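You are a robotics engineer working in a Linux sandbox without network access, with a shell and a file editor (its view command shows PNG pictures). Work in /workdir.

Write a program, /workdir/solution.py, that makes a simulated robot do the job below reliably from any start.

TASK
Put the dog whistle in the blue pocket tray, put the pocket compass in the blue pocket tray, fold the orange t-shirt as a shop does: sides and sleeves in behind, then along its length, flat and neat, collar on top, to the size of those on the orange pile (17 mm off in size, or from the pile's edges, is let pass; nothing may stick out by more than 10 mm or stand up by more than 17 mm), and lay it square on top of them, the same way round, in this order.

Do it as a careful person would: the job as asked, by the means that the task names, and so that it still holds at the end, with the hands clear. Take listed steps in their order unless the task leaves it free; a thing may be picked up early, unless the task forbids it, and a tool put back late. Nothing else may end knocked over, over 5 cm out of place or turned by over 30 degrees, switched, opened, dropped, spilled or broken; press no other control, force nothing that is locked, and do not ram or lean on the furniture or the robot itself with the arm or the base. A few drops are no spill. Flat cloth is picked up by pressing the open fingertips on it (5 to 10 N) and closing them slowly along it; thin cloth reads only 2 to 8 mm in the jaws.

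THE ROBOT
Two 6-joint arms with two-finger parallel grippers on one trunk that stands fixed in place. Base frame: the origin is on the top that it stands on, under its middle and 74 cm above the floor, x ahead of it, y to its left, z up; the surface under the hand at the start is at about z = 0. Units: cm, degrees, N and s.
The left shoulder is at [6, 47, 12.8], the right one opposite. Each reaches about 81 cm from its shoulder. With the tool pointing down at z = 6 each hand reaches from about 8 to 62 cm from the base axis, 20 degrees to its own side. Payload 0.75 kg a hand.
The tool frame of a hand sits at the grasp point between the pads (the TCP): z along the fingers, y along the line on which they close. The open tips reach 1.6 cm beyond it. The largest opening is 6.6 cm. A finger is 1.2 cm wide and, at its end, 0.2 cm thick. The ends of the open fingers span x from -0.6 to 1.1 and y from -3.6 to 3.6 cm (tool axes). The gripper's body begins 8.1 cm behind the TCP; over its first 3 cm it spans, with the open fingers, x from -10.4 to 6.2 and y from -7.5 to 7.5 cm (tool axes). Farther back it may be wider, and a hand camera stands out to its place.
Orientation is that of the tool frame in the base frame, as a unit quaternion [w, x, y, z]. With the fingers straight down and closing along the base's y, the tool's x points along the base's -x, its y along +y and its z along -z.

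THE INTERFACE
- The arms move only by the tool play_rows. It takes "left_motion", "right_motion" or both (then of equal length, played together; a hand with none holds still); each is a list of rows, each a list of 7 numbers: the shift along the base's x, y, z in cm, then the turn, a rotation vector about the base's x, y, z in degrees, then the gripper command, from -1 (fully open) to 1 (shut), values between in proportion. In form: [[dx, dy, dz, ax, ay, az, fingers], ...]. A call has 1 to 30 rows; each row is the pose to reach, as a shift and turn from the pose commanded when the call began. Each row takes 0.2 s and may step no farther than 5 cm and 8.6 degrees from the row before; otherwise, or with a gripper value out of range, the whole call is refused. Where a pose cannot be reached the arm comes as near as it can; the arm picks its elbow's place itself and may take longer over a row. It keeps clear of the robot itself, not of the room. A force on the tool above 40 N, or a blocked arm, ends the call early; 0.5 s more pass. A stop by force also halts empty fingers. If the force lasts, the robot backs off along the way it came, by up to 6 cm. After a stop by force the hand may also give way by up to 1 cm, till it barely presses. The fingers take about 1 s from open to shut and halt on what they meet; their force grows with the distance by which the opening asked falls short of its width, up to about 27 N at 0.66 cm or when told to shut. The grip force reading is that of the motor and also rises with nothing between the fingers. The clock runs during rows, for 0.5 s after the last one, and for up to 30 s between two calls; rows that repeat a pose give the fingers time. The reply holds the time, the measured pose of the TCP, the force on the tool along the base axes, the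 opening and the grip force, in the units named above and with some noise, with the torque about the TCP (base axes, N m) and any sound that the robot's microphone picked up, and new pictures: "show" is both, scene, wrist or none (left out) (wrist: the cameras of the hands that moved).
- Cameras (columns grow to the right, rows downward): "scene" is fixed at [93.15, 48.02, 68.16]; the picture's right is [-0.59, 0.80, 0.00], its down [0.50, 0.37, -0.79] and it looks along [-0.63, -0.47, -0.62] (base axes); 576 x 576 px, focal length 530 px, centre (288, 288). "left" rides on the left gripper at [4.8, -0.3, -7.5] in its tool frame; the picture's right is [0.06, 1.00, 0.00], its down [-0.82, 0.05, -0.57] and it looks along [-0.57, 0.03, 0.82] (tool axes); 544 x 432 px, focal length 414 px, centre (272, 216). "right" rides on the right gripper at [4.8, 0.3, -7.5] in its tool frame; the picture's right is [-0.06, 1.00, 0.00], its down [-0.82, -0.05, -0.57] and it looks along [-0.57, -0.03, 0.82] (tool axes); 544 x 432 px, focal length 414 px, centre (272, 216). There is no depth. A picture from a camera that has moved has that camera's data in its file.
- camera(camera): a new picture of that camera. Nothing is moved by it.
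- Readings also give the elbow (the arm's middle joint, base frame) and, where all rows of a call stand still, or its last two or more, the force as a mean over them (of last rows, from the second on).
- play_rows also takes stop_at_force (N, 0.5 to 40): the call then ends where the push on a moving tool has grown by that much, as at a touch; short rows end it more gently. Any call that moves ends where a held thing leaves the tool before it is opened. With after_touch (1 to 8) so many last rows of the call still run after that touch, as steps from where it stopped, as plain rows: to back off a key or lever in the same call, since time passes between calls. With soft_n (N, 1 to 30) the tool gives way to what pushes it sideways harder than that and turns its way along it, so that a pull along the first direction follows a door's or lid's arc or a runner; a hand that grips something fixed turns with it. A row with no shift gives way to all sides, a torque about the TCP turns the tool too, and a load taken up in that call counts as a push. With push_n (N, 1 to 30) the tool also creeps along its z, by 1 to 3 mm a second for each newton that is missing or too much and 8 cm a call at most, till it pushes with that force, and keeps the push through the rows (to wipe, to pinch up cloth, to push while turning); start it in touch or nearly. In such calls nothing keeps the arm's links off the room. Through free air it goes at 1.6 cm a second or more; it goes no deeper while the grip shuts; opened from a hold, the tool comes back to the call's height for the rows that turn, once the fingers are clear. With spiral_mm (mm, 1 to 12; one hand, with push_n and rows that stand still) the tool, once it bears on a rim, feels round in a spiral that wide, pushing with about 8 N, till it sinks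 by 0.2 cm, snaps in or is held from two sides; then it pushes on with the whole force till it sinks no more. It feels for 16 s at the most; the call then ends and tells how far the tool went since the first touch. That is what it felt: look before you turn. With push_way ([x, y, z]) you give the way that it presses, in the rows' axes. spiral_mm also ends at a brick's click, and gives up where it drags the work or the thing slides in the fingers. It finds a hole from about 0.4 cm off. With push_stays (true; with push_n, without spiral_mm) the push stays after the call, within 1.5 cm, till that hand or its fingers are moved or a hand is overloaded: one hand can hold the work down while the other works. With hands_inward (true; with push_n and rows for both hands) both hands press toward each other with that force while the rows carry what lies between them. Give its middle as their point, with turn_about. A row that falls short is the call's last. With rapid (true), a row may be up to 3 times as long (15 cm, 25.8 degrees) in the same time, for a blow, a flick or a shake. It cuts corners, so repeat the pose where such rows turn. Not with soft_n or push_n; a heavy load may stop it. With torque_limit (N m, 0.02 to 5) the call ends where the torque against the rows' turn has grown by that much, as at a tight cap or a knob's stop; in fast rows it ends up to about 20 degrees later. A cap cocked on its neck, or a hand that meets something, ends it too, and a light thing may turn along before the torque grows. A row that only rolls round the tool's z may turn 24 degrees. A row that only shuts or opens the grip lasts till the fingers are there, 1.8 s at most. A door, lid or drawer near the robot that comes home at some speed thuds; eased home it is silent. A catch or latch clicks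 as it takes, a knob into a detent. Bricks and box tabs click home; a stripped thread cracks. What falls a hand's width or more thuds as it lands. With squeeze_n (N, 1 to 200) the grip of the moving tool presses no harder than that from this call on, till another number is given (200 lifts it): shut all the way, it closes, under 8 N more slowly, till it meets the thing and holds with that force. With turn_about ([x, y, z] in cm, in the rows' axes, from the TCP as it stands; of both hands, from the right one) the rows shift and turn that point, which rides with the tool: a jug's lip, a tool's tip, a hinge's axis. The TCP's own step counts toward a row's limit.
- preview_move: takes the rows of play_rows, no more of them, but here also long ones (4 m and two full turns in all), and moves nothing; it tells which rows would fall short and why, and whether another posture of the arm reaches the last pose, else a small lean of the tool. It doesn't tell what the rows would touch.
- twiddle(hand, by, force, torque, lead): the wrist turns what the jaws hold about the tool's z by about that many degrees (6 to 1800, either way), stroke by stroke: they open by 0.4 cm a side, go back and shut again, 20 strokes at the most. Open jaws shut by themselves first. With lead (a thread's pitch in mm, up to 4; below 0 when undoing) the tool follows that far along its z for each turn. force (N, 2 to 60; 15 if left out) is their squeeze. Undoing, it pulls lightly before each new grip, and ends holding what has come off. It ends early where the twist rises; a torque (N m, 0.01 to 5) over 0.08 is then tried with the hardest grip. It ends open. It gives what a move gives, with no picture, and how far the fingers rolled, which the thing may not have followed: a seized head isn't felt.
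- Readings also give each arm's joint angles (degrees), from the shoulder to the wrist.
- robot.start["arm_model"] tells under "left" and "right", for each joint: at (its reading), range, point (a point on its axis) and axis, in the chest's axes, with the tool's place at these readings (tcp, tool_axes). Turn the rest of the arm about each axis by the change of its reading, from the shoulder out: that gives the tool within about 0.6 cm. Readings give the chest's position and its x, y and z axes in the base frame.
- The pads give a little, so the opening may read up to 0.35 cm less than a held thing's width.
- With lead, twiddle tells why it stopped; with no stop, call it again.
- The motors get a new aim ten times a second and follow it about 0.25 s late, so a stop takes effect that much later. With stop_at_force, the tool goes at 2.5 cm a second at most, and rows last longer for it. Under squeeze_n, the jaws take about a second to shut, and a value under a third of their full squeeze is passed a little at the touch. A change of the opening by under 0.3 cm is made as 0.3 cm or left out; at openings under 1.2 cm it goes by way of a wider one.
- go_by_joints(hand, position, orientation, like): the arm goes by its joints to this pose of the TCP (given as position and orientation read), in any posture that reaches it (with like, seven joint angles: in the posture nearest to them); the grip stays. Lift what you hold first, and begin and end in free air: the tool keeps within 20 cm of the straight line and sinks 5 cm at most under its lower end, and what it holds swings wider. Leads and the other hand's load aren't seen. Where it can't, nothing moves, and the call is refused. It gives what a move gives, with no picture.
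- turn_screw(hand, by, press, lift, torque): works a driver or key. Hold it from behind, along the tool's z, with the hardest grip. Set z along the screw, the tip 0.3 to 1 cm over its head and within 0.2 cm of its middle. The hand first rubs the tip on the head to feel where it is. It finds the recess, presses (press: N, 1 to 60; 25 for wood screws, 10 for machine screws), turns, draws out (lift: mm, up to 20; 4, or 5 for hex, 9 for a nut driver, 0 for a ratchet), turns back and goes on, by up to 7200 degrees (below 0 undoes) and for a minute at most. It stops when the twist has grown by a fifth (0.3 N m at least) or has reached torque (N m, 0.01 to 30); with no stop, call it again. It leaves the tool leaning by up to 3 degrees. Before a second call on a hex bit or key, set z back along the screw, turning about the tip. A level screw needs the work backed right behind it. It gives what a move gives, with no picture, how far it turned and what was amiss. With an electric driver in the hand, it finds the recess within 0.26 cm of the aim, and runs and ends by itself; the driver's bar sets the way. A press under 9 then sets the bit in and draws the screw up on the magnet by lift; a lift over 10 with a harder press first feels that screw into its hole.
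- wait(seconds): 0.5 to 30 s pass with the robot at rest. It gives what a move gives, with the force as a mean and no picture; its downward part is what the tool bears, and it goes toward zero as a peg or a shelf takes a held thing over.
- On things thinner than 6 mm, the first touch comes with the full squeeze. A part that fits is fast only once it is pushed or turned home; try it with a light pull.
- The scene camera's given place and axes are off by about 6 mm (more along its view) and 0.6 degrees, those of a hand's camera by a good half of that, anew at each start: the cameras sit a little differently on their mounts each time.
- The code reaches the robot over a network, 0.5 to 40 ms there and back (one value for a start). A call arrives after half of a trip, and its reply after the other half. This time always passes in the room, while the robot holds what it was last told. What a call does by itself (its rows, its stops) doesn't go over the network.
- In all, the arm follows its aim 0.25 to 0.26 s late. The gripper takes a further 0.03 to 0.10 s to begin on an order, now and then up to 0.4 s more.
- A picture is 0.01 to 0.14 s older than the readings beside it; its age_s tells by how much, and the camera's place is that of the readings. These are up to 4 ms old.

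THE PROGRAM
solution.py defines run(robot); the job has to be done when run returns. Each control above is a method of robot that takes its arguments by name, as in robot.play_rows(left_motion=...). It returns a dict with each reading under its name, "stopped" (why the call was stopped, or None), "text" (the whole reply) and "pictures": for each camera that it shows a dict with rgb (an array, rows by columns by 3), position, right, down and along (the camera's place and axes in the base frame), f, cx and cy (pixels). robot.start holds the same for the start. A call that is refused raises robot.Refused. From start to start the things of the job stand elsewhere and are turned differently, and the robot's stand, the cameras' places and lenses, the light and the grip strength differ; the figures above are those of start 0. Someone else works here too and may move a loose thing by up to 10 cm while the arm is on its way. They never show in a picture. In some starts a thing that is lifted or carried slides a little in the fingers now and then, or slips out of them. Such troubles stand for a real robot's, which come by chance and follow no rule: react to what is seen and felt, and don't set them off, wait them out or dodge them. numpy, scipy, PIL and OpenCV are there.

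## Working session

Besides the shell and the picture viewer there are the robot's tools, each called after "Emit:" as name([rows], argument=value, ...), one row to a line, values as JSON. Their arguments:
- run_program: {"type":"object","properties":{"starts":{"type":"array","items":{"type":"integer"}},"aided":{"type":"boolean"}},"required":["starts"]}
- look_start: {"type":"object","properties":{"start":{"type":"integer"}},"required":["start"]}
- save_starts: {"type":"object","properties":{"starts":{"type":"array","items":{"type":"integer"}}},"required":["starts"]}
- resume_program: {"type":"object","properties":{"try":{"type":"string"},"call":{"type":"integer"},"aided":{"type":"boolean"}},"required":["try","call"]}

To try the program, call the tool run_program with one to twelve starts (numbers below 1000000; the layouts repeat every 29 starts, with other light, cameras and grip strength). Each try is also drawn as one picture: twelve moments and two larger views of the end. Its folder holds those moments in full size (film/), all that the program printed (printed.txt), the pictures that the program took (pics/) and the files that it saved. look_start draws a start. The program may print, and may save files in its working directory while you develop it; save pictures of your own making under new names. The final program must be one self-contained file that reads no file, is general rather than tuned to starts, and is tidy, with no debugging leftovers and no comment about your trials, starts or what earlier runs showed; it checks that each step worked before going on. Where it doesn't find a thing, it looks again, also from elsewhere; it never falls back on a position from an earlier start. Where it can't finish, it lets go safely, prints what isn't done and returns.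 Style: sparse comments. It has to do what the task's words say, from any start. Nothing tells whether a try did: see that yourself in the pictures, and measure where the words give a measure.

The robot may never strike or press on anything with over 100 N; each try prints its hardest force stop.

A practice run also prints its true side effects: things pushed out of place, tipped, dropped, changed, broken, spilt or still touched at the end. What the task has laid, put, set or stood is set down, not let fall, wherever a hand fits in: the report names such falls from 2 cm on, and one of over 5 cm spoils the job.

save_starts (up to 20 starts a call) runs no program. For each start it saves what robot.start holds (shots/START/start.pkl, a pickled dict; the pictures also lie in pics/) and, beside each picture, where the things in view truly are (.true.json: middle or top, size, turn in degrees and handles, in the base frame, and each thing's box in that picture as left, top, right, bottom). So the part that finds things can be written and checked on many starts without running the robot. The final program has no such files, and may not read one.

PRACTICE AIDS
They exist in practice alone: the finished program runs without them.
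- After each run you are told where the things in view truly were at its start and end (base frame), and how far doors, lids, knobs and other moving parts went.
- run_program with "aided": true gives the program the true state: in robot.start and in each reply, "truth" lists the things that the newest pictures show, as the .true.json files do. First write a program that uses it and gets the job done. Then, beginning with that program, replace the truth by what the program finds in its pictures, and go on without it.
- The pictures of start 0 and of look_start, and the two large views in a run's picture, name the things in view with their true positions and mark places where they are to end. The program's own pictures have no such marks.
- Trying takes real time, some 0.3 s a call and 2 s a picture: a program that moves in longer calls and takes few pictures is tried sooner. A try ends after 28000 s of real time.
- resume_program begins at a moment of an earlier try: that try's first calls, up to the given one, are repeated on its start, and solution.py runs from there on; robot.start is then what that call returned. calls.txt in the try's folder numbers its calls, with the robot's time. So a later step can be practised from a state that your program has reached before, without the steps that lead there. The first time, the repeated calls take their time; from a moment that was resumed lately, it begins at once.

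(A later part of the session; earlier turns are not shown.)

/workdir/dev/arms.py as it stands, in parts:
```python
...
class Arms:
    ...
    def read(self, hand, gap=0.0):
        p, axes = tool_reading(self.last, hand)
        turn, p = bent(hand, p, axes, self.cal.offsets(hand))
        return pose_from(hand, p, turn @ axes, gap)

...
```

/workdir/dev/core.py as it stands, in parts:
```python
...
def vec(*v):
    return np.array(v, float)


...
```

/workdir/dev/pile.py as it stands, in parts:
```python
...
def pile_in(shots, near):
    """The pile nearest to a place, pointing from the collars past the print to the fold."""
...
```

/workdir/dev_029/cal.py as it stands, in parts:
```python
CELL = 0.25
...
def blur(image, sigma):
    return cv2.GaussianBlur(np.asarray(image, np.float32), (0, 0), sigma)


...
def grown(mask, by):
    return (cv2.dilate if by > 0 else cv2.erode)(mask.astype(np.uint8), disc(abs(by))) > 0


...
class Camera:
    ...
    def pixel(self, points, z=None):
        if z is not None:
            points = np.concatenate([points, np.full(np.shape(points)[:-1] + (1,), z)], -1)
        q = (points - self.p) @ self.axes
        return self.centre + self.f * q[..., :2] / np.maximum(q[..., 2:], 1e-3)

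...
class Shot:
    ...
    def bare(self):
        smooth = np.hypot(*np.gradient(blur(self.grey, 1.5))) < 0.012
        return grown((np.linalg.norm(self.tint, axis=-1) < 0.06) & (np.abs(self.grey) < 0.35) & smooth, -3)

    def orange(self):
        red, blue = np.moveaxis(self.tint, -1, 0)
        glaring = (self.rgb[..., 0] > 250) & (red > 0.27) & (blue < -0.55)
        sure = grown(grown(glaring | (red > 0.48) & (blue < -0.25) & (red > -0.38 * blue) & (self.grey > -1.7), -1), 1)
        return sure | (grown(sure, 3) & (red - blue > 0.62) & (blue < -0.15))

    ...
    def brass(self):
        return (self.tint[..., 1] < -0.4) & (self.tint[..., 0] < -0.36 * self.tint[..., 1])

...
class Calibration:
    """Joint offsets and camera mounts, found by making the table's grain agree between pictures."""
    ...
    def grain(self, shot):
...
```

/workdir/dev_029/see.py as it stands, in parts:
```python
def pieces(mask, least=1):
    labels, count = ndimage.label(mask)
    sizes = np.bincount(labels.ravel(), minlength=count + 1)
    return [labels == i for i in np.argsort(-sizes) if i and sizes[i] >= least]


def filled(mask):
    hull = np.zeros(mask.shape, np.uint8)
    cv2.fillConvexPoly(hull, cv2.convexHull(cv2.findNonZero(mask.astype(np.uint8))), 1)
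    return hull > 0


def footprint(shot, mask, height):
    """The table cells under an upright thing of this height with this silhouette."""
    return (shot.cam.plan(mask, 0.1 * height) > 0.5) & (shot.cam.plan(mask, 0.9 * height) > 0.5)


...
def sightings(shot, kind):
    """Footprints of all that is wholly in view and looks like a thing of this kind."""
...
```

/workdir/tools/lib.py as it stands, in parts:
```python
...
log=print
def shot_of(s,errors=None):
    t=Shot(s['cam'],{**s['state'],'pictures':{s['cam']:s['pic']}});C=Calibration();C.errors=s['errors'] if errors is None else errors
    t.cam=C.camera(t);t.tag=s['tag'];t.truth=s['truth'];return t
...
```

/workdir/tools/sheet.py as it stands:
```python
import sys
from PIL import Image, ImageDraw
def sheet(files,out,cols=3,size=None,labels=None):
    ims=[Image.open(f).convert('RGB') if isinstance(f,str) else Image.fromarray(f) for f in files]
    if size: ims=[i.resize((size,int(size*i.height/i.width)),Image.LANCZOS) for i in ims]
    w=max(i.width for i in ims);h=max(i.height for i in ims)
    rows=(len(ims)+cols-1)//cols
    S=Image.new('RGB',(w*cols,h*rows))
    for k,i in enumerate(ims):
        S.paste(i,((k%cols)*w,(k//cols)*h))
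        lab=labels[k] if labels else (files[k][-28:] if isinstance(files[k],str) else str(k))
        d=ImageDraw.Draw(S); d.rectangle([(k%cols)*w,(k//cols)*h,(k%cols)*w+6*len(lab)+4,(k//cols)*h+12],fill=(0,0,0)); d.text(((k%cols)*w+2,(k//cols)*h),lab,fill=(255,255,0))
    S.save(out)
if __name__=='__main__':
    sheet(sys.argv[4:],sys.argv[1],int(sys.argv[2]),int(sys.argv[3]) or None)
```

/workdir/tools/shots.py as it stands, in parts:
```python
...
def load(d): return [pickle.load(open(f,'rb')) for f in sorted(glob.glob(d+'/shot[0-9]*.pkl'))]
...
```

```bash
cd /workdir; tail -25 runs/030_start104/log.txt | cut -c1-220; echo; tail -40 runs/030_start108/log.txt | cut -c1-200; OMP_NUM_THREADS=1 python tools/lays.py view/a.png 5 030 101,102,103,105,106,107,109,110,111,112 back
```

```text
    right hand out of reach, approached as far as the arm can: row 1 (row 1: the arm would meet the robot's body; short by 9.4 cm and 12.0 degrees)
   shot 36 right length1 t=347.0
 t=349.9 r=2564 move r p=[-23.3  -2.6  35.5] e=[0. 0. 0.] tr=[2.1 2.5 2. ] F=[-6. 10.  7.] w=6.61
    right hand out of reach, approached as far as the arm can: row 1 (row 1: the arm would meet the robot's body; short by 7.9 cm and 11.0 degrees)
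 t=349.9 r=2564 move r p=[-23.3  -2.6  35.5] e=[0. 0. 0.] tr=[2.1 2.5 2. ] F=[-6. 10.  7.] w=6.61
    right hand out of reach, approached as far as the arm can: row 1 (row 1: the arm would meet the robot's body; short by 7.9 cm and 11.0 degrees)
   shot 37 right length1 t=351.0
 t=354.4 r=2574 move r p=[-23.2  -2.6  35.5] e=[0. 0. 0.] tr=[2.1 2.5 2. ] F=[-6.  8.  5.] w=6.61
    right hand out of reach, approached as far as the arm can: row 1 (row 1: the arm would meet the robot's body; short by 8.9 cm and 12.0 degrees)
 t=354.4 r=2574 move r p=[-23.2  -2.6  35.5] e=[0. 0. 0.] tr=[2.1 2.5 2. ] F=[-6.  8.  5.] w=6.61
    right hand out of reach, approached as far as the arm can: row 1 (row 1: the arm would meet the robot's body; short by 8.9 cm and 12.0 degrees)
   shot 38 right findpile2 t=355.4
 t=360.2 r=2583 move r p=[ 27.2 -48.3  42.1] e=[-0.7 -0.3  1. ] tr=[2.4 2.6 1.6] F=[ 0. -1.  6.] w=6.61
   shot 39 right findpile2 t=361.3
 t=364.0 r=2590 move r p=[ 11.9 -29.6  42.1] e=[-0.1 -1.5  1. ] tr=[2.4 3.1 1.2] F=[-0. -2.  5.] w=6.61
   shot 40 right findpile2 t=365.0
 t=367.4 r=2598 move r p=[ 43.7 -30.1  41.3] e=[-0.2 -0.   0.2] tr=[2.5 3.1 1.1] F=[-7. -3. -8.] w=6.61
   shot 41 right findpile2 t=368.4
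* t=351.0 find_pile (  ) FAILED the pile of folded shirts is not to be seen
* t=340.0 see_pile Box([ 24.1 -23.8] -24 [22.9 18.9]) FAILED the pile of folded shirts is not to be seen
 t=369.9 r=2603 move l p=[24.  42.  32.2] e=[-0.  -0.   0.2] tr=[ 2.2 -2.2  0.5] F=[-3.  1. -3.] w=6.61
 t=370.6 r=2604 move l p=[24.  42.  32.2] e=[ 0.  -0.   0.2] tr=[ 2.2 -2.2  0.4] F=[-3.  1.  1.] w=6.61
 t=371.8 r=2606 move r p=[ 44.1 -30.1  41.4] e=[ 0.2 -0.   0.3] tr=[2.4 3.1 1. ] F=[-11.  -3. -11.] w=6.61
 t=374.3 r=2610 move r p=[ 24.1 -39.9  32.2] e=[0.1 0.1 0.2] tr=[2.4 3.1 0.9] F=[8. 1. 4.] w=6.61
* t=368.4 give_up_hold -> None

   shot 12 right findpile1 t=69.3
* t=60.1 see_tray [ 51.5 -28.7] -> ( Box([ 51.3 -28.6] 72 [15.2 10.2]))
 t=72.0 r=469 move r p=[32.6 -5.5 17.6] e=[ 0.3 -0.3 -0.5] tr=[0.2 0.3 0.2] F=[-1. -2.  2.] w=6.59
   shot 13 right stow1 t=73.0
 t=78.9 r=485 move r p=[32.3 -4.3  4.7] e=[-0.1  0.1  0.2] tr=[0.2 0.3 0.2] F=[3. 2. 4.] w=4.7
 t=79.8 r=486 move r p=[32.5 -4.2  2.1] e=[-0.   0.3  0.2] tr=[0.2 0.3 0.2] F=[1. 3. 4.] w=4.7
 t=80.5 r=487 settle r p=[32.3 -4.4  1.6] e=[-0.1  0.  -0.3] tr=[ 0.2  0.  -0. ] F=[3. 4. 4.] w=4.7
 t=82.1 r=489 move r p=[32.5 -4.3  5. ] e=[ 0.   0.1 -0.8] tr=[ 0.2 -0.   0.3] F=[-1. -1. -7.] w=1.82
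* t=73.0 pick_up right -> None
 t=85.0 r=494 move r p=[ 48.  -12.    8.3] e=[0.2 0.1 0.1] tr=[ 0.1 -0.1  0.2] F=[-17. -14.  -3.] w=1.82
 t=86.7 r=497 move r p=[ 51.2 -31.7   7.8] e=[-0.   0.1 -0.3] tr=[ 0.1 -0.1  0.4] F=[16.  6. -0.] w=1.82
 t=88.0 r=499 move r p=[ 51.3 -32.    2.8] e=[ 0.1 -0.2  0.4] tr=[ 0.1 -0.1  0.4] F=[3. 0. 4.] w=1.82
 t=88.8 r=500 settle r p=[ 51.3 -32.    2.4] e=[ 0.  -0.2 -0. ] tr=[ 0.  0. -0.] F=[3. 0. 4.] w=1.82
 t=90.5 r=503 move r p=[ 51.3 -31.8  10.9] e=[ 0.  -0.  -0.5] tr=[0.  0.1 0.2] F=[-0.  0. -6.] w=3.04
* t=82.1 set_down right 3.9 Box([ 31.3 -27. ] 3 [22.9 18.9]) Box([ 51.3 -28.6] 72 [15.2 10.2]) -> None
 t=93.8 r=508 move r p=[ 51.1 -28.5  32.9] e=[-0.1  0.2 -0.2] tr=[ 0.1 -0.   0.2] F=[ 1. -1. -4.] w=6.59
   shot 14 right stow1 t=94.9
* t=90.5 see_tray [ 51.3 -28.6] -> ( Box([ 51.3 -28.6] 73 [15.2 10.2]))
* t=94.9 in_tray whistle Box([ 51.3 -28.6] 73 [15.2 10.2]) -> 
* t=69.3 stow whistle -1 [32.3 -5.1] Box([ 51.3 -28.6] 72 [15.2 10.2]) Box([ 31.3 -27. ] 3 [22.9 18.9]) -> Box([ 51.3 -28.6] 73 [15.2 10.2])
 t=97.1 r=515 move r p=[ 36.4 -15.8  42.4] e=[ 0.2 -0.3 -0. ] tr=[-0.   0.1  0.3] F=[-0.  1. -6.] w=6.59
   shot 15 right stow2 t=98.1
 t=100.3 r=523 move r p=[ 35.4 -33.9  43.4] e=[-0.5  0.1  0.3] tr=[0.1 0.1 0.1] F=[8. 4. 9.] w=6.59
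   shot 16 right stow2 t=101.3
 t=103.2 r=529 move r p=[ 43.5 -27.3  42.3] e=[-0.4 -0.1 -0.1] tr=[0.3 0.1 0.2] F=[-9. -4. -9.] w=6.59
   shot 17 right stow2 t=104.2
 t=106.8 r=535 move r p=[29.8 -3.5 40.8] e=[0.3 0.1 0.3] tr=[0.2 0.  0.1] F=[ -6. -12. -12.] w=6.59
   shot 18 right stow2 t=107.8
 t=109.7 r=541 move r p=[37.4 -0.4 40.4] e=[-0.2 -0.1 -0.1] tr=[0.3 0.1 0.1] F=[ -8. -12.  -9.] w=6.59
   shot 19 right stow2 t=110.7
 t=113.2 r=548 move r p=[ 45.5 -45.6  43.6] e=[-0.4  0.4  0.5] tr=[ 0.4 -0.1 -0.1] F=[-10.  -2. -14.] w=6.59
   shot 20 right stow2 t=114.2
 t=116.6 r=554 move r p=[ 16.8 -12.5  43. ] e=[ 0.9 -0.4 -0.1] tr=[ 0.1  0.1 -0.1] F=[ -1.  -7. -10.] w=6.59
   shot 21 right stow2 t=117.6
* t=94.9 stow compass 1 None Box([ 51.3 -28.6] 73 [15.2 10.2]) Box([ 31.3 -27. ] 3 [22.9 18.9]) FAILED the compass is not to be seen
 t=118.9 r=558 move l p=[24.  42.6 32. ] e=[-0.3 -0.  -0. ] tr=[ 0.2 -0.1  0.1] F=[ 6. -2.  8.] w=6.59
 t=119.6 r=559 move l p=[23.8 42.  31.9] e=[-0.2  0.  -0.1] tr=[ 0.2 -0.1  0.2] F=[ 4. -2.  2.] w=6.59
 t=120.7 r=561 move r p=[ 16.3 -12.   43.1] e=[0.3 0.  0. ] tr=[-0.1  0.1 -0.1] F=[ -1.  -8. -12.] w=6.59
 t=124.1 r=564 move r p=[ 23.5 -39.8  32. ] e=[-0.5  0.2  0. ] tr=[ 0.1  0.  -0.1] F=[4. 2. 6.] w=6.59
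* t=117.6 give_up_hold -> None
101 t735 back -0.8               seen [-11.8  11.0   9.8   9.8  19.6   0.5   0.2] true [-11.8  11.0   9.8   9.8]
102 t470 back -0.8               seen [-11.3  11.1   9.6  10.0  19.6   0.3   0.8] true [-11.3  11.1   9.6  10.0]
103 t415 back -0.9               seen [-11.5  10.8   9.6   9.5  19.1   0.6   0.1] true [-11.5  10.8   9.6   9.5]
105 t423 back 0.3                seen [-11.4  10.9  10.4   9.5  20.0   1.5   0.2] true [-11.4  10.9  10.4   9.5]
105 t1061 back -0.7              seen [-11.8  11.0   9.4   9.5  19.0   0.3   0.4] true [-11.8  11.0   9.4   9.5]
106 t398 back -0.5               seen [-11.9  11.0  10.2  10.0  20.2   1.1   0.1] true [-11.9  11.0  10.2  10.0]
107 t843 back -0.0               seen [-11.4  11.2  10.6   9.6  20.2   1.4   0.1] true [-11.4  11.2  10.6   9.6]
107 t1219 back -0.8              seen [-11.7  11.3   9.4   9.5  19.0   0.4   0.1] true [-11.7  11.3   9.4   9.5]
109 t393 back -0.0               seen [-11.6  11.4   9.6  10.5  20.2   0.4   1.2] true [-11.6  11.4   9.6  10.5]
109 t1175 back -0.3              seen [-11.8  10.9  10.4   9.9  20.3   1.1   0.3] true [-11.8  10.9  10.4   9.9]
110 t379 back -0.8               seen [-11.8  11.3   9.8   9.7  19.5   0.7   0.2] true [-11.8  11.3   9.8   9.7]
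111 t415 back -0.8               seen [-11.5  11.2   9.6   9.1  18.7   0.4   0.2] true [-11.5  11.2   9.6   9.1]
112 t524 back -0.7               seen [-12.4  11.1   9.4   9.9  19.2   0.5   0.0] true [-12.4  11.1   9.4   9.9]
```

View /workdir/view/a.png

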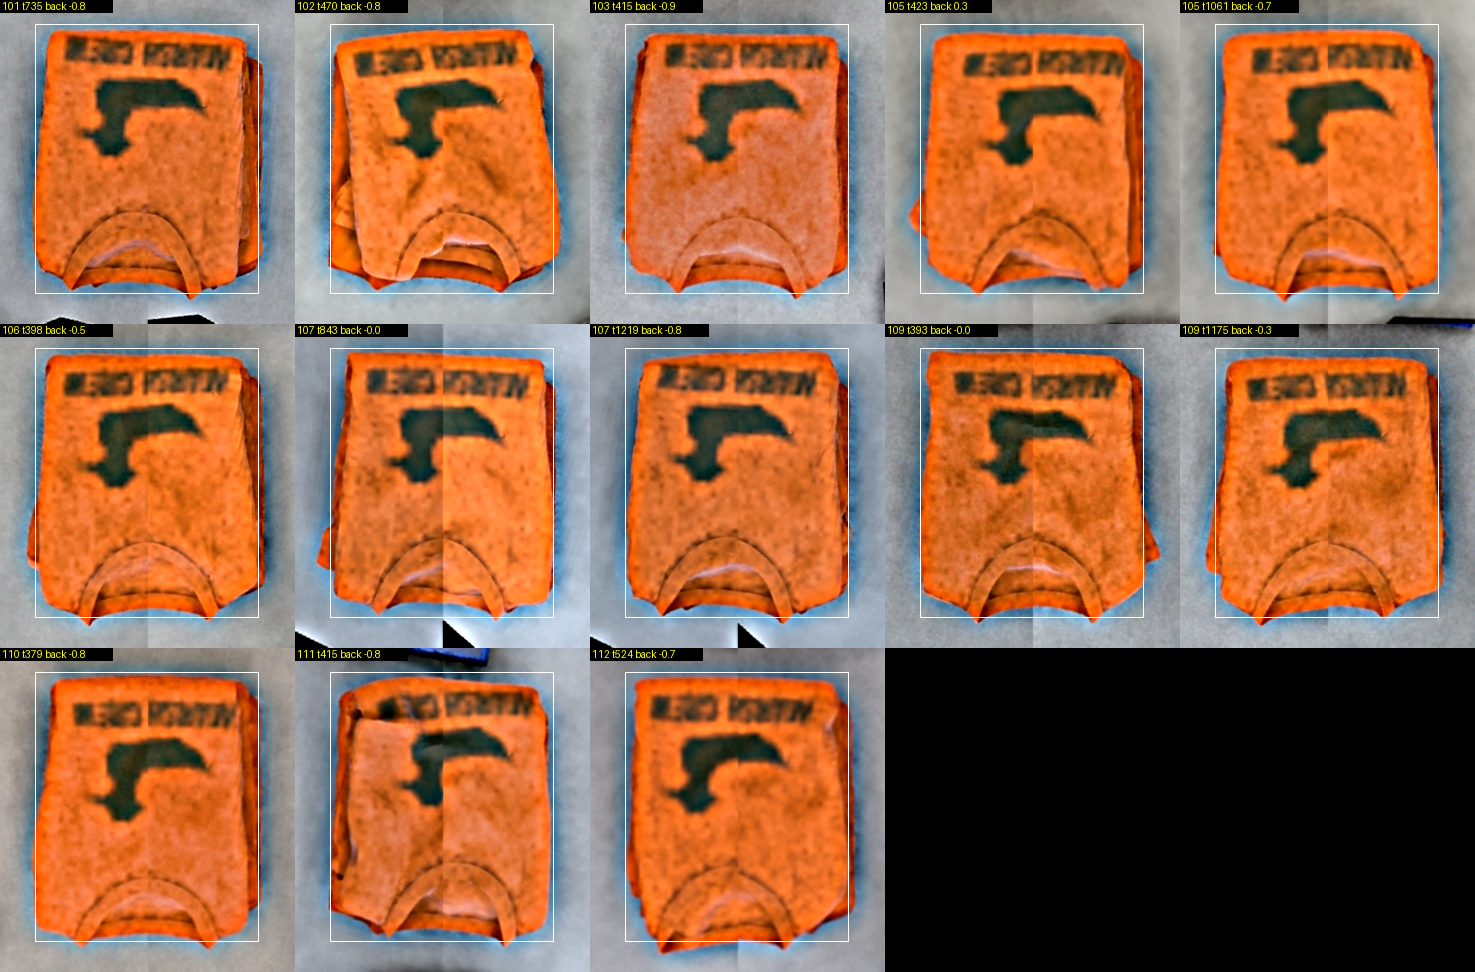

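```bash
cd /workdir; grep -n "as_packet" runs/030_start104/log.txt; grep -n -A22 "as_packet" runs/030_start104/log.txt | tail -24 | cut -c1-220; for k in 101 102 103 105 106 107 109 110 111 112; do echo -n "$k "; grep -o 't=[0-9.]* r=[0-9]*' runs/030_start$k/log.txt | tail -1; done; grep -o 't=[0-9.]* r=[0-9]*' runs/030_start107/log.txt | awk 'NR%25==0' | tr '\n' ';'
cat > /tmp/v.py <<'E'
exec(open('/workdir/tools/lib.py').read())
d='/workdir/runs/030_start108';ims=[];labs=[]
for j in (6,7,8,9,10,18,19,15):
    s=shot_of(pickle.load(open(d+f'/shot{j:03d}.pkl','rb')))
    u=s.cam.pixel(vec(48.3,11),1.5);print(j,s.name,u,len(sightings(s,'compass')))
    im=s.rgb.copy();ims.append(im);labs.append(f'{j} {s.name}')
contact(ims,'/workdir/view/a.png',4,400,labs)
E
OMP_NUM_THREADS=1 python /tmp/v.py
```

```text
162:* t=338.4 as_packet Sheet(area 345 ink 0) -> Box([45.3 -0.5] 176 [21.1 17.2])
162:* t=338.4 as_packet Sheet(area 345 ink 0) -> Box([45.3 -0.5] 176 [21.1 17.2])
163- t=340.0 r=2544 move l p=[23.7 42.  32.1] e=[-0.3  0.   0.1] tr=[ 2.2 -2.2  0.6] F=[-7.  0. -6.] w=6.61
164- t=342.2 r=2548 move r p=[-23.4  -2.6  35.4] e=[0. 0. 0.] tr=[2.1 2.5 2. ] F=[-9. 15. 11.] w=6.61
165-    right hand out of reach, approached as far as the arm can: row 1 (row 1: the arm would meet the robot's body; short by 8.5 cm and 10.0 degrees)
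166- t=342.2 r=2548 move r p=[-23.4  -2.6  35.4] e=[0. 0. 0.] tr=[2.1 2.5 2. ] F=[-9. 15. 11.] w=6.61
167-    right hand out of reach, approached as far as the arm can: row 1 (row 1: the arm would meet the robot's body; short by 8.5 cm and 10.0 degrees)
168-   shot 35 right length1 t=343.2
169- t=346.0 r=2556 move r p=[-23.3  -2.6  35.4] e=[0. 0. 0.] tr=[2.1 2.5 2. ] F=[-7. 13.  9.] w=6.61
170-    right hand out of reach, approached as far as the arm can: row 1 (row 1: the arm would meet the robot's body; short by 9.4 cm and 12.0 degrees)
171- t=346.0 r=2556 move r p=[-23.3  -2.6  35.4] e=[0. 0. 0.] tr=[2.1 2.5 2. ] F=[-7. 13.  9.] w=6.61
172-    right hand out of reach, approached as far as the arm can: row 1 (row 1: the arm would meet the robot's body; short by 9.4 cm and 12.0 degrees)
173-   shot 36 right length1 t=347.0
174- t=349.9 r=2564 move r p=[-23.3  -2.6  35.5] e=[0. 0. 0.] tr=[2.1 2.5 2. ] F=[-6. 10.  7.] w=6.61
175-    right hand out of reach, approached as far as the arm can: row 1 (row 1: the arm would meet the robot's body; short by 7.9 cm and 11.0 degrees)
176- t=349.9 r=2564 move r p=[-23.3  -2.6  35.5] e=[0. 0. 0.] tr=[2.1 2.5 2. ] F=[-6. 10.  7.] w=6.61
177-    right hand out of reach, approached as far as the arm can: row 1 (row 1: the arm would meet the robot's body; short by 7.9 cm and 11.0 degrees)
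178-   shot 37 right length1 t=351.0
179- t=354.4 r=2574 move r p=[-23.2  -2.6  35.5] e=[0. 0. 0.] tr=[2.1 2.5 2. ] F=[-6.  8.  5.] w=6.61
180-    right hand out of reach, approached as far as the arm can: row 1 (row 1: the arm would meet the robot's body; short by 8.9 cm and 12.0 degrees)
181- t=354.4 r=2574 move r p=[-23.2  -2.6  35.5] e=[0. 0. 0.] tr=[2.1 2.5 2. ] F=[-6.  8.  5.] w=6.61
182-    right hand out of reach, approached as far as the arm can: row 1 (row 1: the arm would meet the robot's body; short by 8.9 cm and 12.0 degrees)
183-   shot 38 right findpile2 t=355.4
184- t=360.2 r=2583 move r p=[ 27.2 -48.3  42.1] e=[-0.7 -0.3  1. ] tr=[2.4 2.6 1.6] F=[ 0. -1.  6.] w=6.61
101 t=746.8 r=5191
102 t=483.0 r=3519
103 t=427.1 r=3161
105 t=1073.8 r=6777
106 t=410.8 r=3172
107 t=1230.8 r=7221
109 t=1187.4 r=6899
110 t=391.6 r=2899
111 t=426.9 r=3164
112 t=536.0 r=3788
t=105.4 r=473;t=209.7 r=1075;t=296.8 r=2224;t=377.6 r=2986;t=484.8 r=3636;t=590.3 r=4171;t=675.3 r=5068;t=758.0 r=5382;t=843.2 r=5690;t=921.1 r=5983;t=1024.9 r=6536;t=1108.9 r=6833;t=1187.1 r=7087;6 left [360.3  36.4] 0
7 right [21.3  0.2] 0
8 scene [362.5 361.6] 0
9 left [152.4 100. ] 0
10 right [226.6  70.8] 0
18 right [403.8  18.2] 0
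19 right [303.  179.8] 0
15 right [186.9  49. ] 0
```

View /workdir/view/a.png

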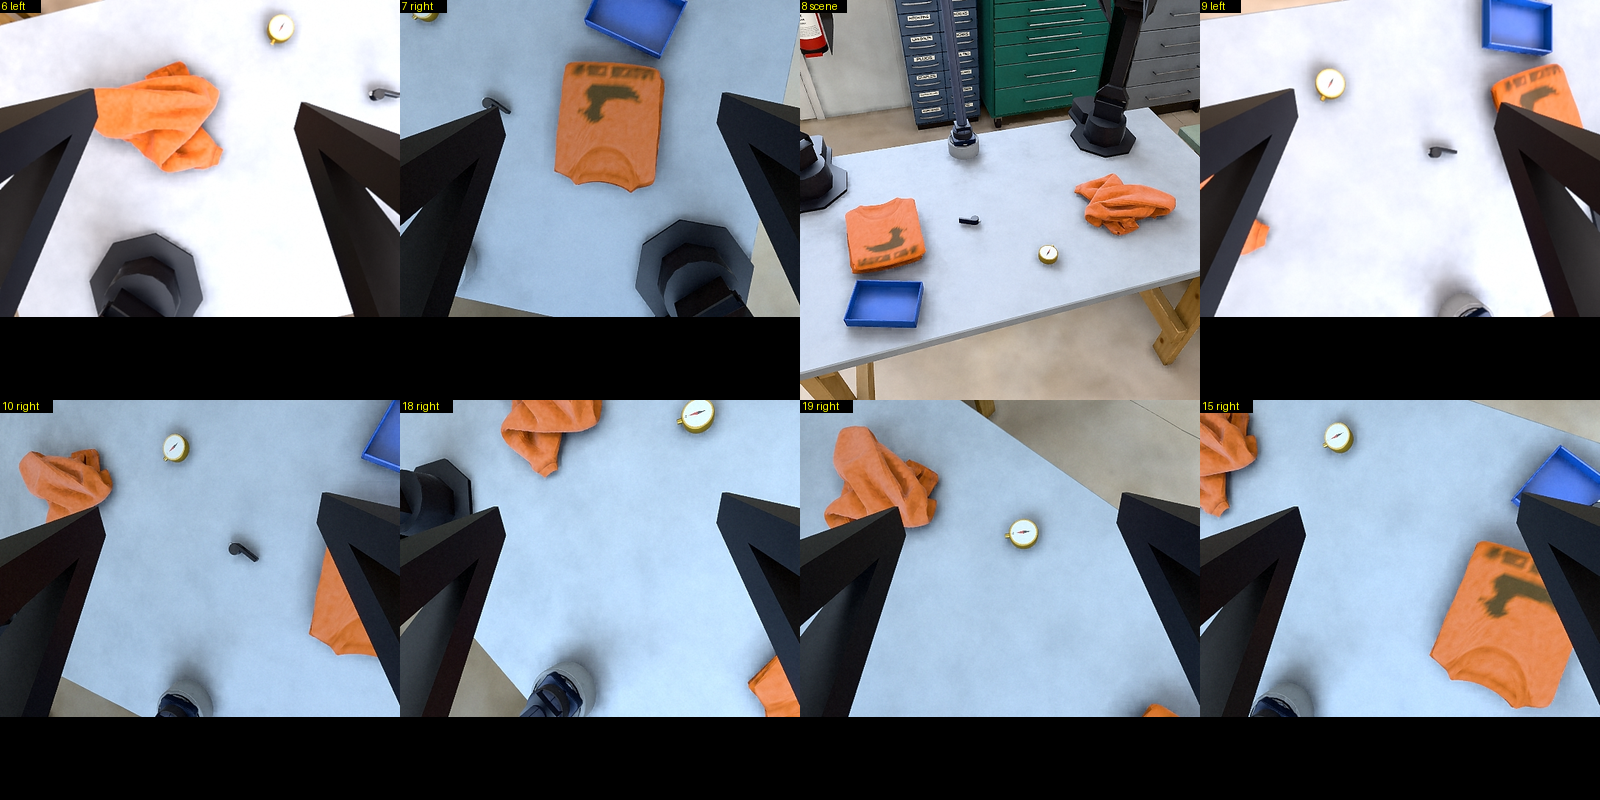

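```bash
cd /workdir; sed -n 140,163p runs/030_start104/log.txt | cut -c1-230
cat > /tmp/v.py <<'E'
exec(open('/workdir/tools/lib.py').read())
np.set_printoptions(precision=2)
d='/workdir/runs/030_start108';ims=[];labs=[]
for j in (6,8,9,10,19,15):
    s=shot_of(pickle.load(open(d+f'/shot{j:03d}.pkl','rb')))
    u=np.int32(s.cam.pixel(vec(48.3,11),1.5));w=np.s_[max(0,u[1]-34):u[1]+34,u[0]-34:u[0]+34]
    light = np.log(blur(s.rgb, 1.2) + 4);raw=light[..., ::2] - light[..., 1:2]
    print(j,s.name,'raw table',np.median(raw[w],(0,1)),'bal',np.median(s.tint[w],(0,1)),'grey off',(light.mean(-1)-s.grey)[0,0],'face',s.grey[u[1]+5,u[0]+3],'min blue',s.tint[w][...,1].min())
    mask=grown(grown(s.brass() | ((s.grey > 0.2) & grown(s.brass(), 12)), 2), -2)
    for p in pieces(mask,25)[:12]:
        if p[w].any():
            c=footprint(s,filled(p),1.8);print('   ',p.sum(),c.sum()*CELL**2)
    ims+=[cv2.resize(x,(200,200),interpolation=0) for x in (s.rgb[w],np.uint8(np.dstack([s.brass()[w],mask[w],s.orange()[w]])*255))];labs+=[str(j)]*2
contact(ims,'/workdir/view/a.png',6,None,labs)
E
OMP_NUM_THREADS=1 python /tmp/v.py; ls shots | wc -l; ls tools
```

```text
   shot 29 right left1 t=299.9
 t=303.3 r=2233 move l p=[14.4  2.4 41.2] e=[0.1 0.3 0.1] tr=[ 1.8 -1.6  0.4] F=[ -2.  11. -11.] w=6.61 | r p=[ 23.9 -39.7  32.1] e=[-0.1  0.3  0.1] tr=[2.3 1.8 1.7] F=[6. 3. 6.] w=6.61
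   shot 30 left left1 t=304.4
* t=291.7 look_over [34.3 -0.5] 56 1.0 -> Sheet(area 706 ink 0)
*    lie Lie([42.6 34.2] 265) match 0.32 hem 0.79 Box([34.7  0.1] 176 [44.1 17.6])
* t=304.4 as_strip Sheet(area 706 ink 0) -> Box([34.8  0.3] 175 [43.8 17.3])
 t=309.9 r=2245 move l p=[14.4  7.   4.7] e=[-0.   0.1  0.2] tr=[ 1.8 -1.6  0.3] F=[ 2. -1.  5.] w=3.95 | r p=[13.7 -5.9  4.5] e=[ 0.2 -0.3  0. ] tr=[2.3 1.8 1.7] F=[1. 2. 5.] w=3.95
 t=312.0 r=2285 push l p=[16.2  6.4  2. ] e=[0. 0. 0.] tr=[ 1.8 -1.6  0.3] F=[-4.  8.  9.] w=0.36 | r p=[15.3 -5.6  2.2] e=[0. 0. 0.] tr=[2.3 1.8 1.7] F=[-3. -3.  8.] w=0.34
 t=317.1 r=2399 move l p=[51.4  5.2  3.4] e=[-0.2  0.5 -0.1] tr=[ 1.8 -1.6  0.3] F=[ 2. -3.  4.] w=0.36 | r p=[51.2 -8.1  3.2] e=[-0.  -0.4 -0. ] tr=[2.3 1.8 1.7] F=[-15.  -7.   3.] w=0.34
 t=318.6 r=2436 settle l p=[51.8  4.9  3. ] e=[ 0.1  0.1 -0.5] tr=[ 1.9 -2.4  0.3] F=[-14.  14.   1.] w=0.36 | r p=[51.4 -7.7  3.1] e=[ 0.2 -0.  -0.2] tr=[2.  2.4 1.7] F=[7. 3. 5.] w=0.34
 t=321.1 r=2504 move l p=[53.8  4.6 10.8] e=[ 0.2 -0.1 -1.7] tr=[ 1.8 -2.3  0.8] F=[ 9. -8. -3.] w=1.76 | r p=[53.  -7.9 11.1] e=[-0.1 -0.  -1.1] tr=[2.  2.4 2.2] F=[-0. -0. -6.] w=1.82
* t=304.4 fold_length Sheet(area 706 ink 0) Box([34.8  0.3] 175 [43.8 17.3]) -> None
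 t=323.8 r=2512 move l p=[40.2  4.2 36.2] e=[ 0.  -0.4 -0.3] tr=[ 1.8 -2.1  0.9] F=[ 0. -0. -6.] w=6.61 | r p=[ 23.4 -39.6  32.1] e=[-0.6  0.4  0.1] tr=[2.3 2.3 2.1] F=[4. 2. 5.] w=6.61
   shot 31 left length1 t=324.8
 t=328.9 r=2521 move l p=[23.8 42.  32.5] e=[-0.2 -0.   0.5] tr=[ 1.9 -2.1  0.7] F=[ 7. -3.  6.] w=6.61 | r p=[-24.   -2.8  36.6] e=[ 0.3 -0.4  0.1] tr=[2.1 2.4 2.1] F=[  9. -13. -11.] w=6.61
   shot 32 right length1 t=330.0
 t=333.1 r=2530 move l p=[-23.2  10.8  36.7] e=[0.6 0.3 0.1] tr=[ 1.7 -2.3  0.6] F=[ 5.  6. -6.] w=6.61 | r p=[ 23.3 -39.7  32. ] e=[-0.7  0.3  0. ] tr=[2.4 2.3 2.1] F=[-5. -3. -8.] w=6.61
   shot 33 left length1 t=334.1
 t=337.3 r=2538 move l p=[23.1 41.9 32.1] e=[-0.9 -0.1  0.1] tr=[ 2.1 -2.2  0.6] F=[-5.  1. -6.] w=6.61 | r p=[-23.6  -2.9  36.6] e=[ 0.7 -0.5  0.1] tr=[2.1 2.5 2. ] F=[  6. -10. -10.] w=6.61
   shot 34 right length1 t=338.4
* t=321.1 look_over [44.3 -0.5] 46 1.5 -> Sheet(area 345 ink 0)
*    lie Lie([78.2  5.3] 177) match 0.39 hem 0.53 Box([45.2 -0.5] 176 [21.2 17.3])
* t=338.4 as_packet Sheet(area 345 ink 0) -> Box([45.3 -0.5] 176 [21.1 17.2])
 t=340.0 r=2544 move l p=[23.7 42.  32.1] e=[-0.3  0.   0.1] tr=[ 2.2 -2.2  0.6] F=[-7.  0. -6.] w=6.61
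6 left raw table [-0.    0.01] bal [-0.    0.01] grey off 5.5469418 face -0.68411684 min blue -1.1066625
    158 3.125
8 scene raw table [-0.06  0.08] bal [ 0.01 -0.01] grey off 5.417059 face 0.1142478 min blue -1.3647795
    171 4.875
9 left raw table [-0.01  0.05] bal [0.01 0.01] grey off 5.5253925 face -0.39450836 min blue -0.8877363
    111 2.75
10 right raw table [-0.14  0.12] bal [ 0.01 -0.01] grey off 5.2721105 face 0.16315794 min blue -1.2665925
    205 3.8125
19 right raw table [-0.14  0.12] bal [ 0.01 -0.01] grey off 5.323271 face 0.17684221 min blue -1.0328696
    183 4.375
    34 0.1875
15 right raw table [-0.14  0.12] bal [ 0.01 -0.01] grey off 5.3569503 face 0.15164995 min blue -1.2611272
    244 4.125
29
ba.py
build.sh
bundles.py
camerr.py
chain.py
close.py
dataset.py
dry.py
edges.py
edges2.py
final.py
fit.py
flat.sh
heap.py
heights.py
last.py
layouts.pkl
lays.py
lib.py
marks.py
mock.py
mock2.py
piled.py
plans.py
profile.py
rect.py
reel.py
reg.py
shear.py
sheet.py
shots.py
sizes.py
skew.py
slack.py
states.py
steps.sh
tail.py
tex.py
```

View /workdir/view/a.png

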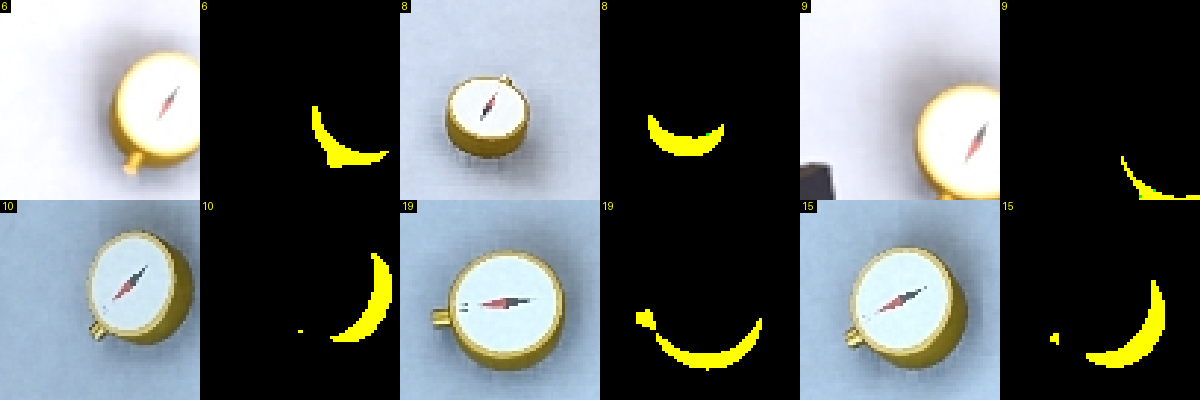

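```bash
cd /workdir; cat > /tmp/v.py <<'E'
exec(open('/workdir/tools/lib.py').read())
np.set_printoptions(precision=2)
d='/workdir/runs/030_start108';ims=[];labs=[]
S=[pickle.load(open(d+f'/shot{j:03d}.pkl','rb')) for j in range(13)]
print([(s['cam'],s['tag']) for s in S])
print(S[-1]['errors'].reshape(5,6))
C=Calibration();C.errors=S[-1]['errors']
for j,s in enumerate(S[:11]):
    t=shot_of(s,C.errors)
    g,m=C.grain(t)
    print(j,t.name,'sat',(t.rgb.min(-1)>=254).mean().round(2),(t.rgb.max(-1)>=254).mean().round(2),'bare',t.bare().mean().round(2),t.cam.pixel(vec(48.3,11),1.8),t.cam.pixel(vec(31.5,-5.3),1))
    if t.name=='left' or j in (7,10): ims+=[t.rgb,np.uint8(np.dstack([g*50+128]*3)[30:300,100:500][::-1,::-1])];labs+=[str(j)]*2
contact(ims,'/workdir/view/a.png',4,400,labs)
d='/workdir/runs/030_start104';ims=[];labs=[]
for j in (11,39,40,41):
    t=shot_of(pickle.load(open(d+f'/shot{j:03d}.pkl','rb')));ims.append(t.rgb);labs.append(str(j));print(j,pile_in([t],vec(24,-24)))
contact(ims,'/workdir/view/b.png',4,400,labs)
E
OMP_NUM_THREADS=1 python /tmp/v.py
```

```text
[('left', 'cal1'), ('right', 'cal1'), ('left', 'cal1'), ('right', 'cal1'), ('left', 'cal1'), ('right', 'cal1'), ('left', 'cal1'), ('right', 'cal1'), ('scene', 'cal1'), ('left', 'cal1'), ('right', 'cal1'), ('right', 'findpile1'), ('right', 'findpile1')]
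[[ 0.43 -0.15  0.04  0.21  0.47 -0.74]
 [-1.11  0.5  -0.23  2.99  0.32  3.12]
 [ 0.    0.06 -0.06  0.02 -0.08  0.02]
 [-1.16 -0.49  0.52  2.15  0.62  4.21]
 [-0.22 -0.33  0.57 -0.23  0.24  0.07]]
0 left sat 0.06 0.54 bare 0.52 [162.56 309.81] [-99.4  119.27]
1 right sat 0.0 0.0 bare 0.36 [711.49 275.84] [493.91 136.35]
2 left sat 0.02 0.32 bare 0.56 [405.12  27.79] [376.74 299.62]
3 right sat 0.0 0.0 bare 0.56 [ -8.75 233.35] [270.9  215.18]
4 left sat 0.0 0.06 bare 0.57 [421.41 189.86] [165.68 257.94]
5 right sat 0.0 0.0 bare 0.53 [274.94 353.83] [325.73 157.23]
6 left sat 0.2 0.47 bare 0.52 [381.78  36.35] [523.82 130.35]
7 right sat 0.0 0.0 bare 0.44 [30.04  6.28] [130.75 145.64]
8 scene sat 0.0 0.01 bare 0.26 [357.51 362.99] [242.96 315.7 ]
9 left sat 0.03 0.57 bare 0.58 [176.7  112.25] [329.68 208.28]
10 right sat 0.0 0.0 bare 0.58 [235.3   63.52] [330.04 209.12]
11 Box(centre=array([ 24.12, -23.82]), axis=array([ 0.92, -0.4 ]), size=array([22.9, 18.9]))
39 None
40 None
41 None
```

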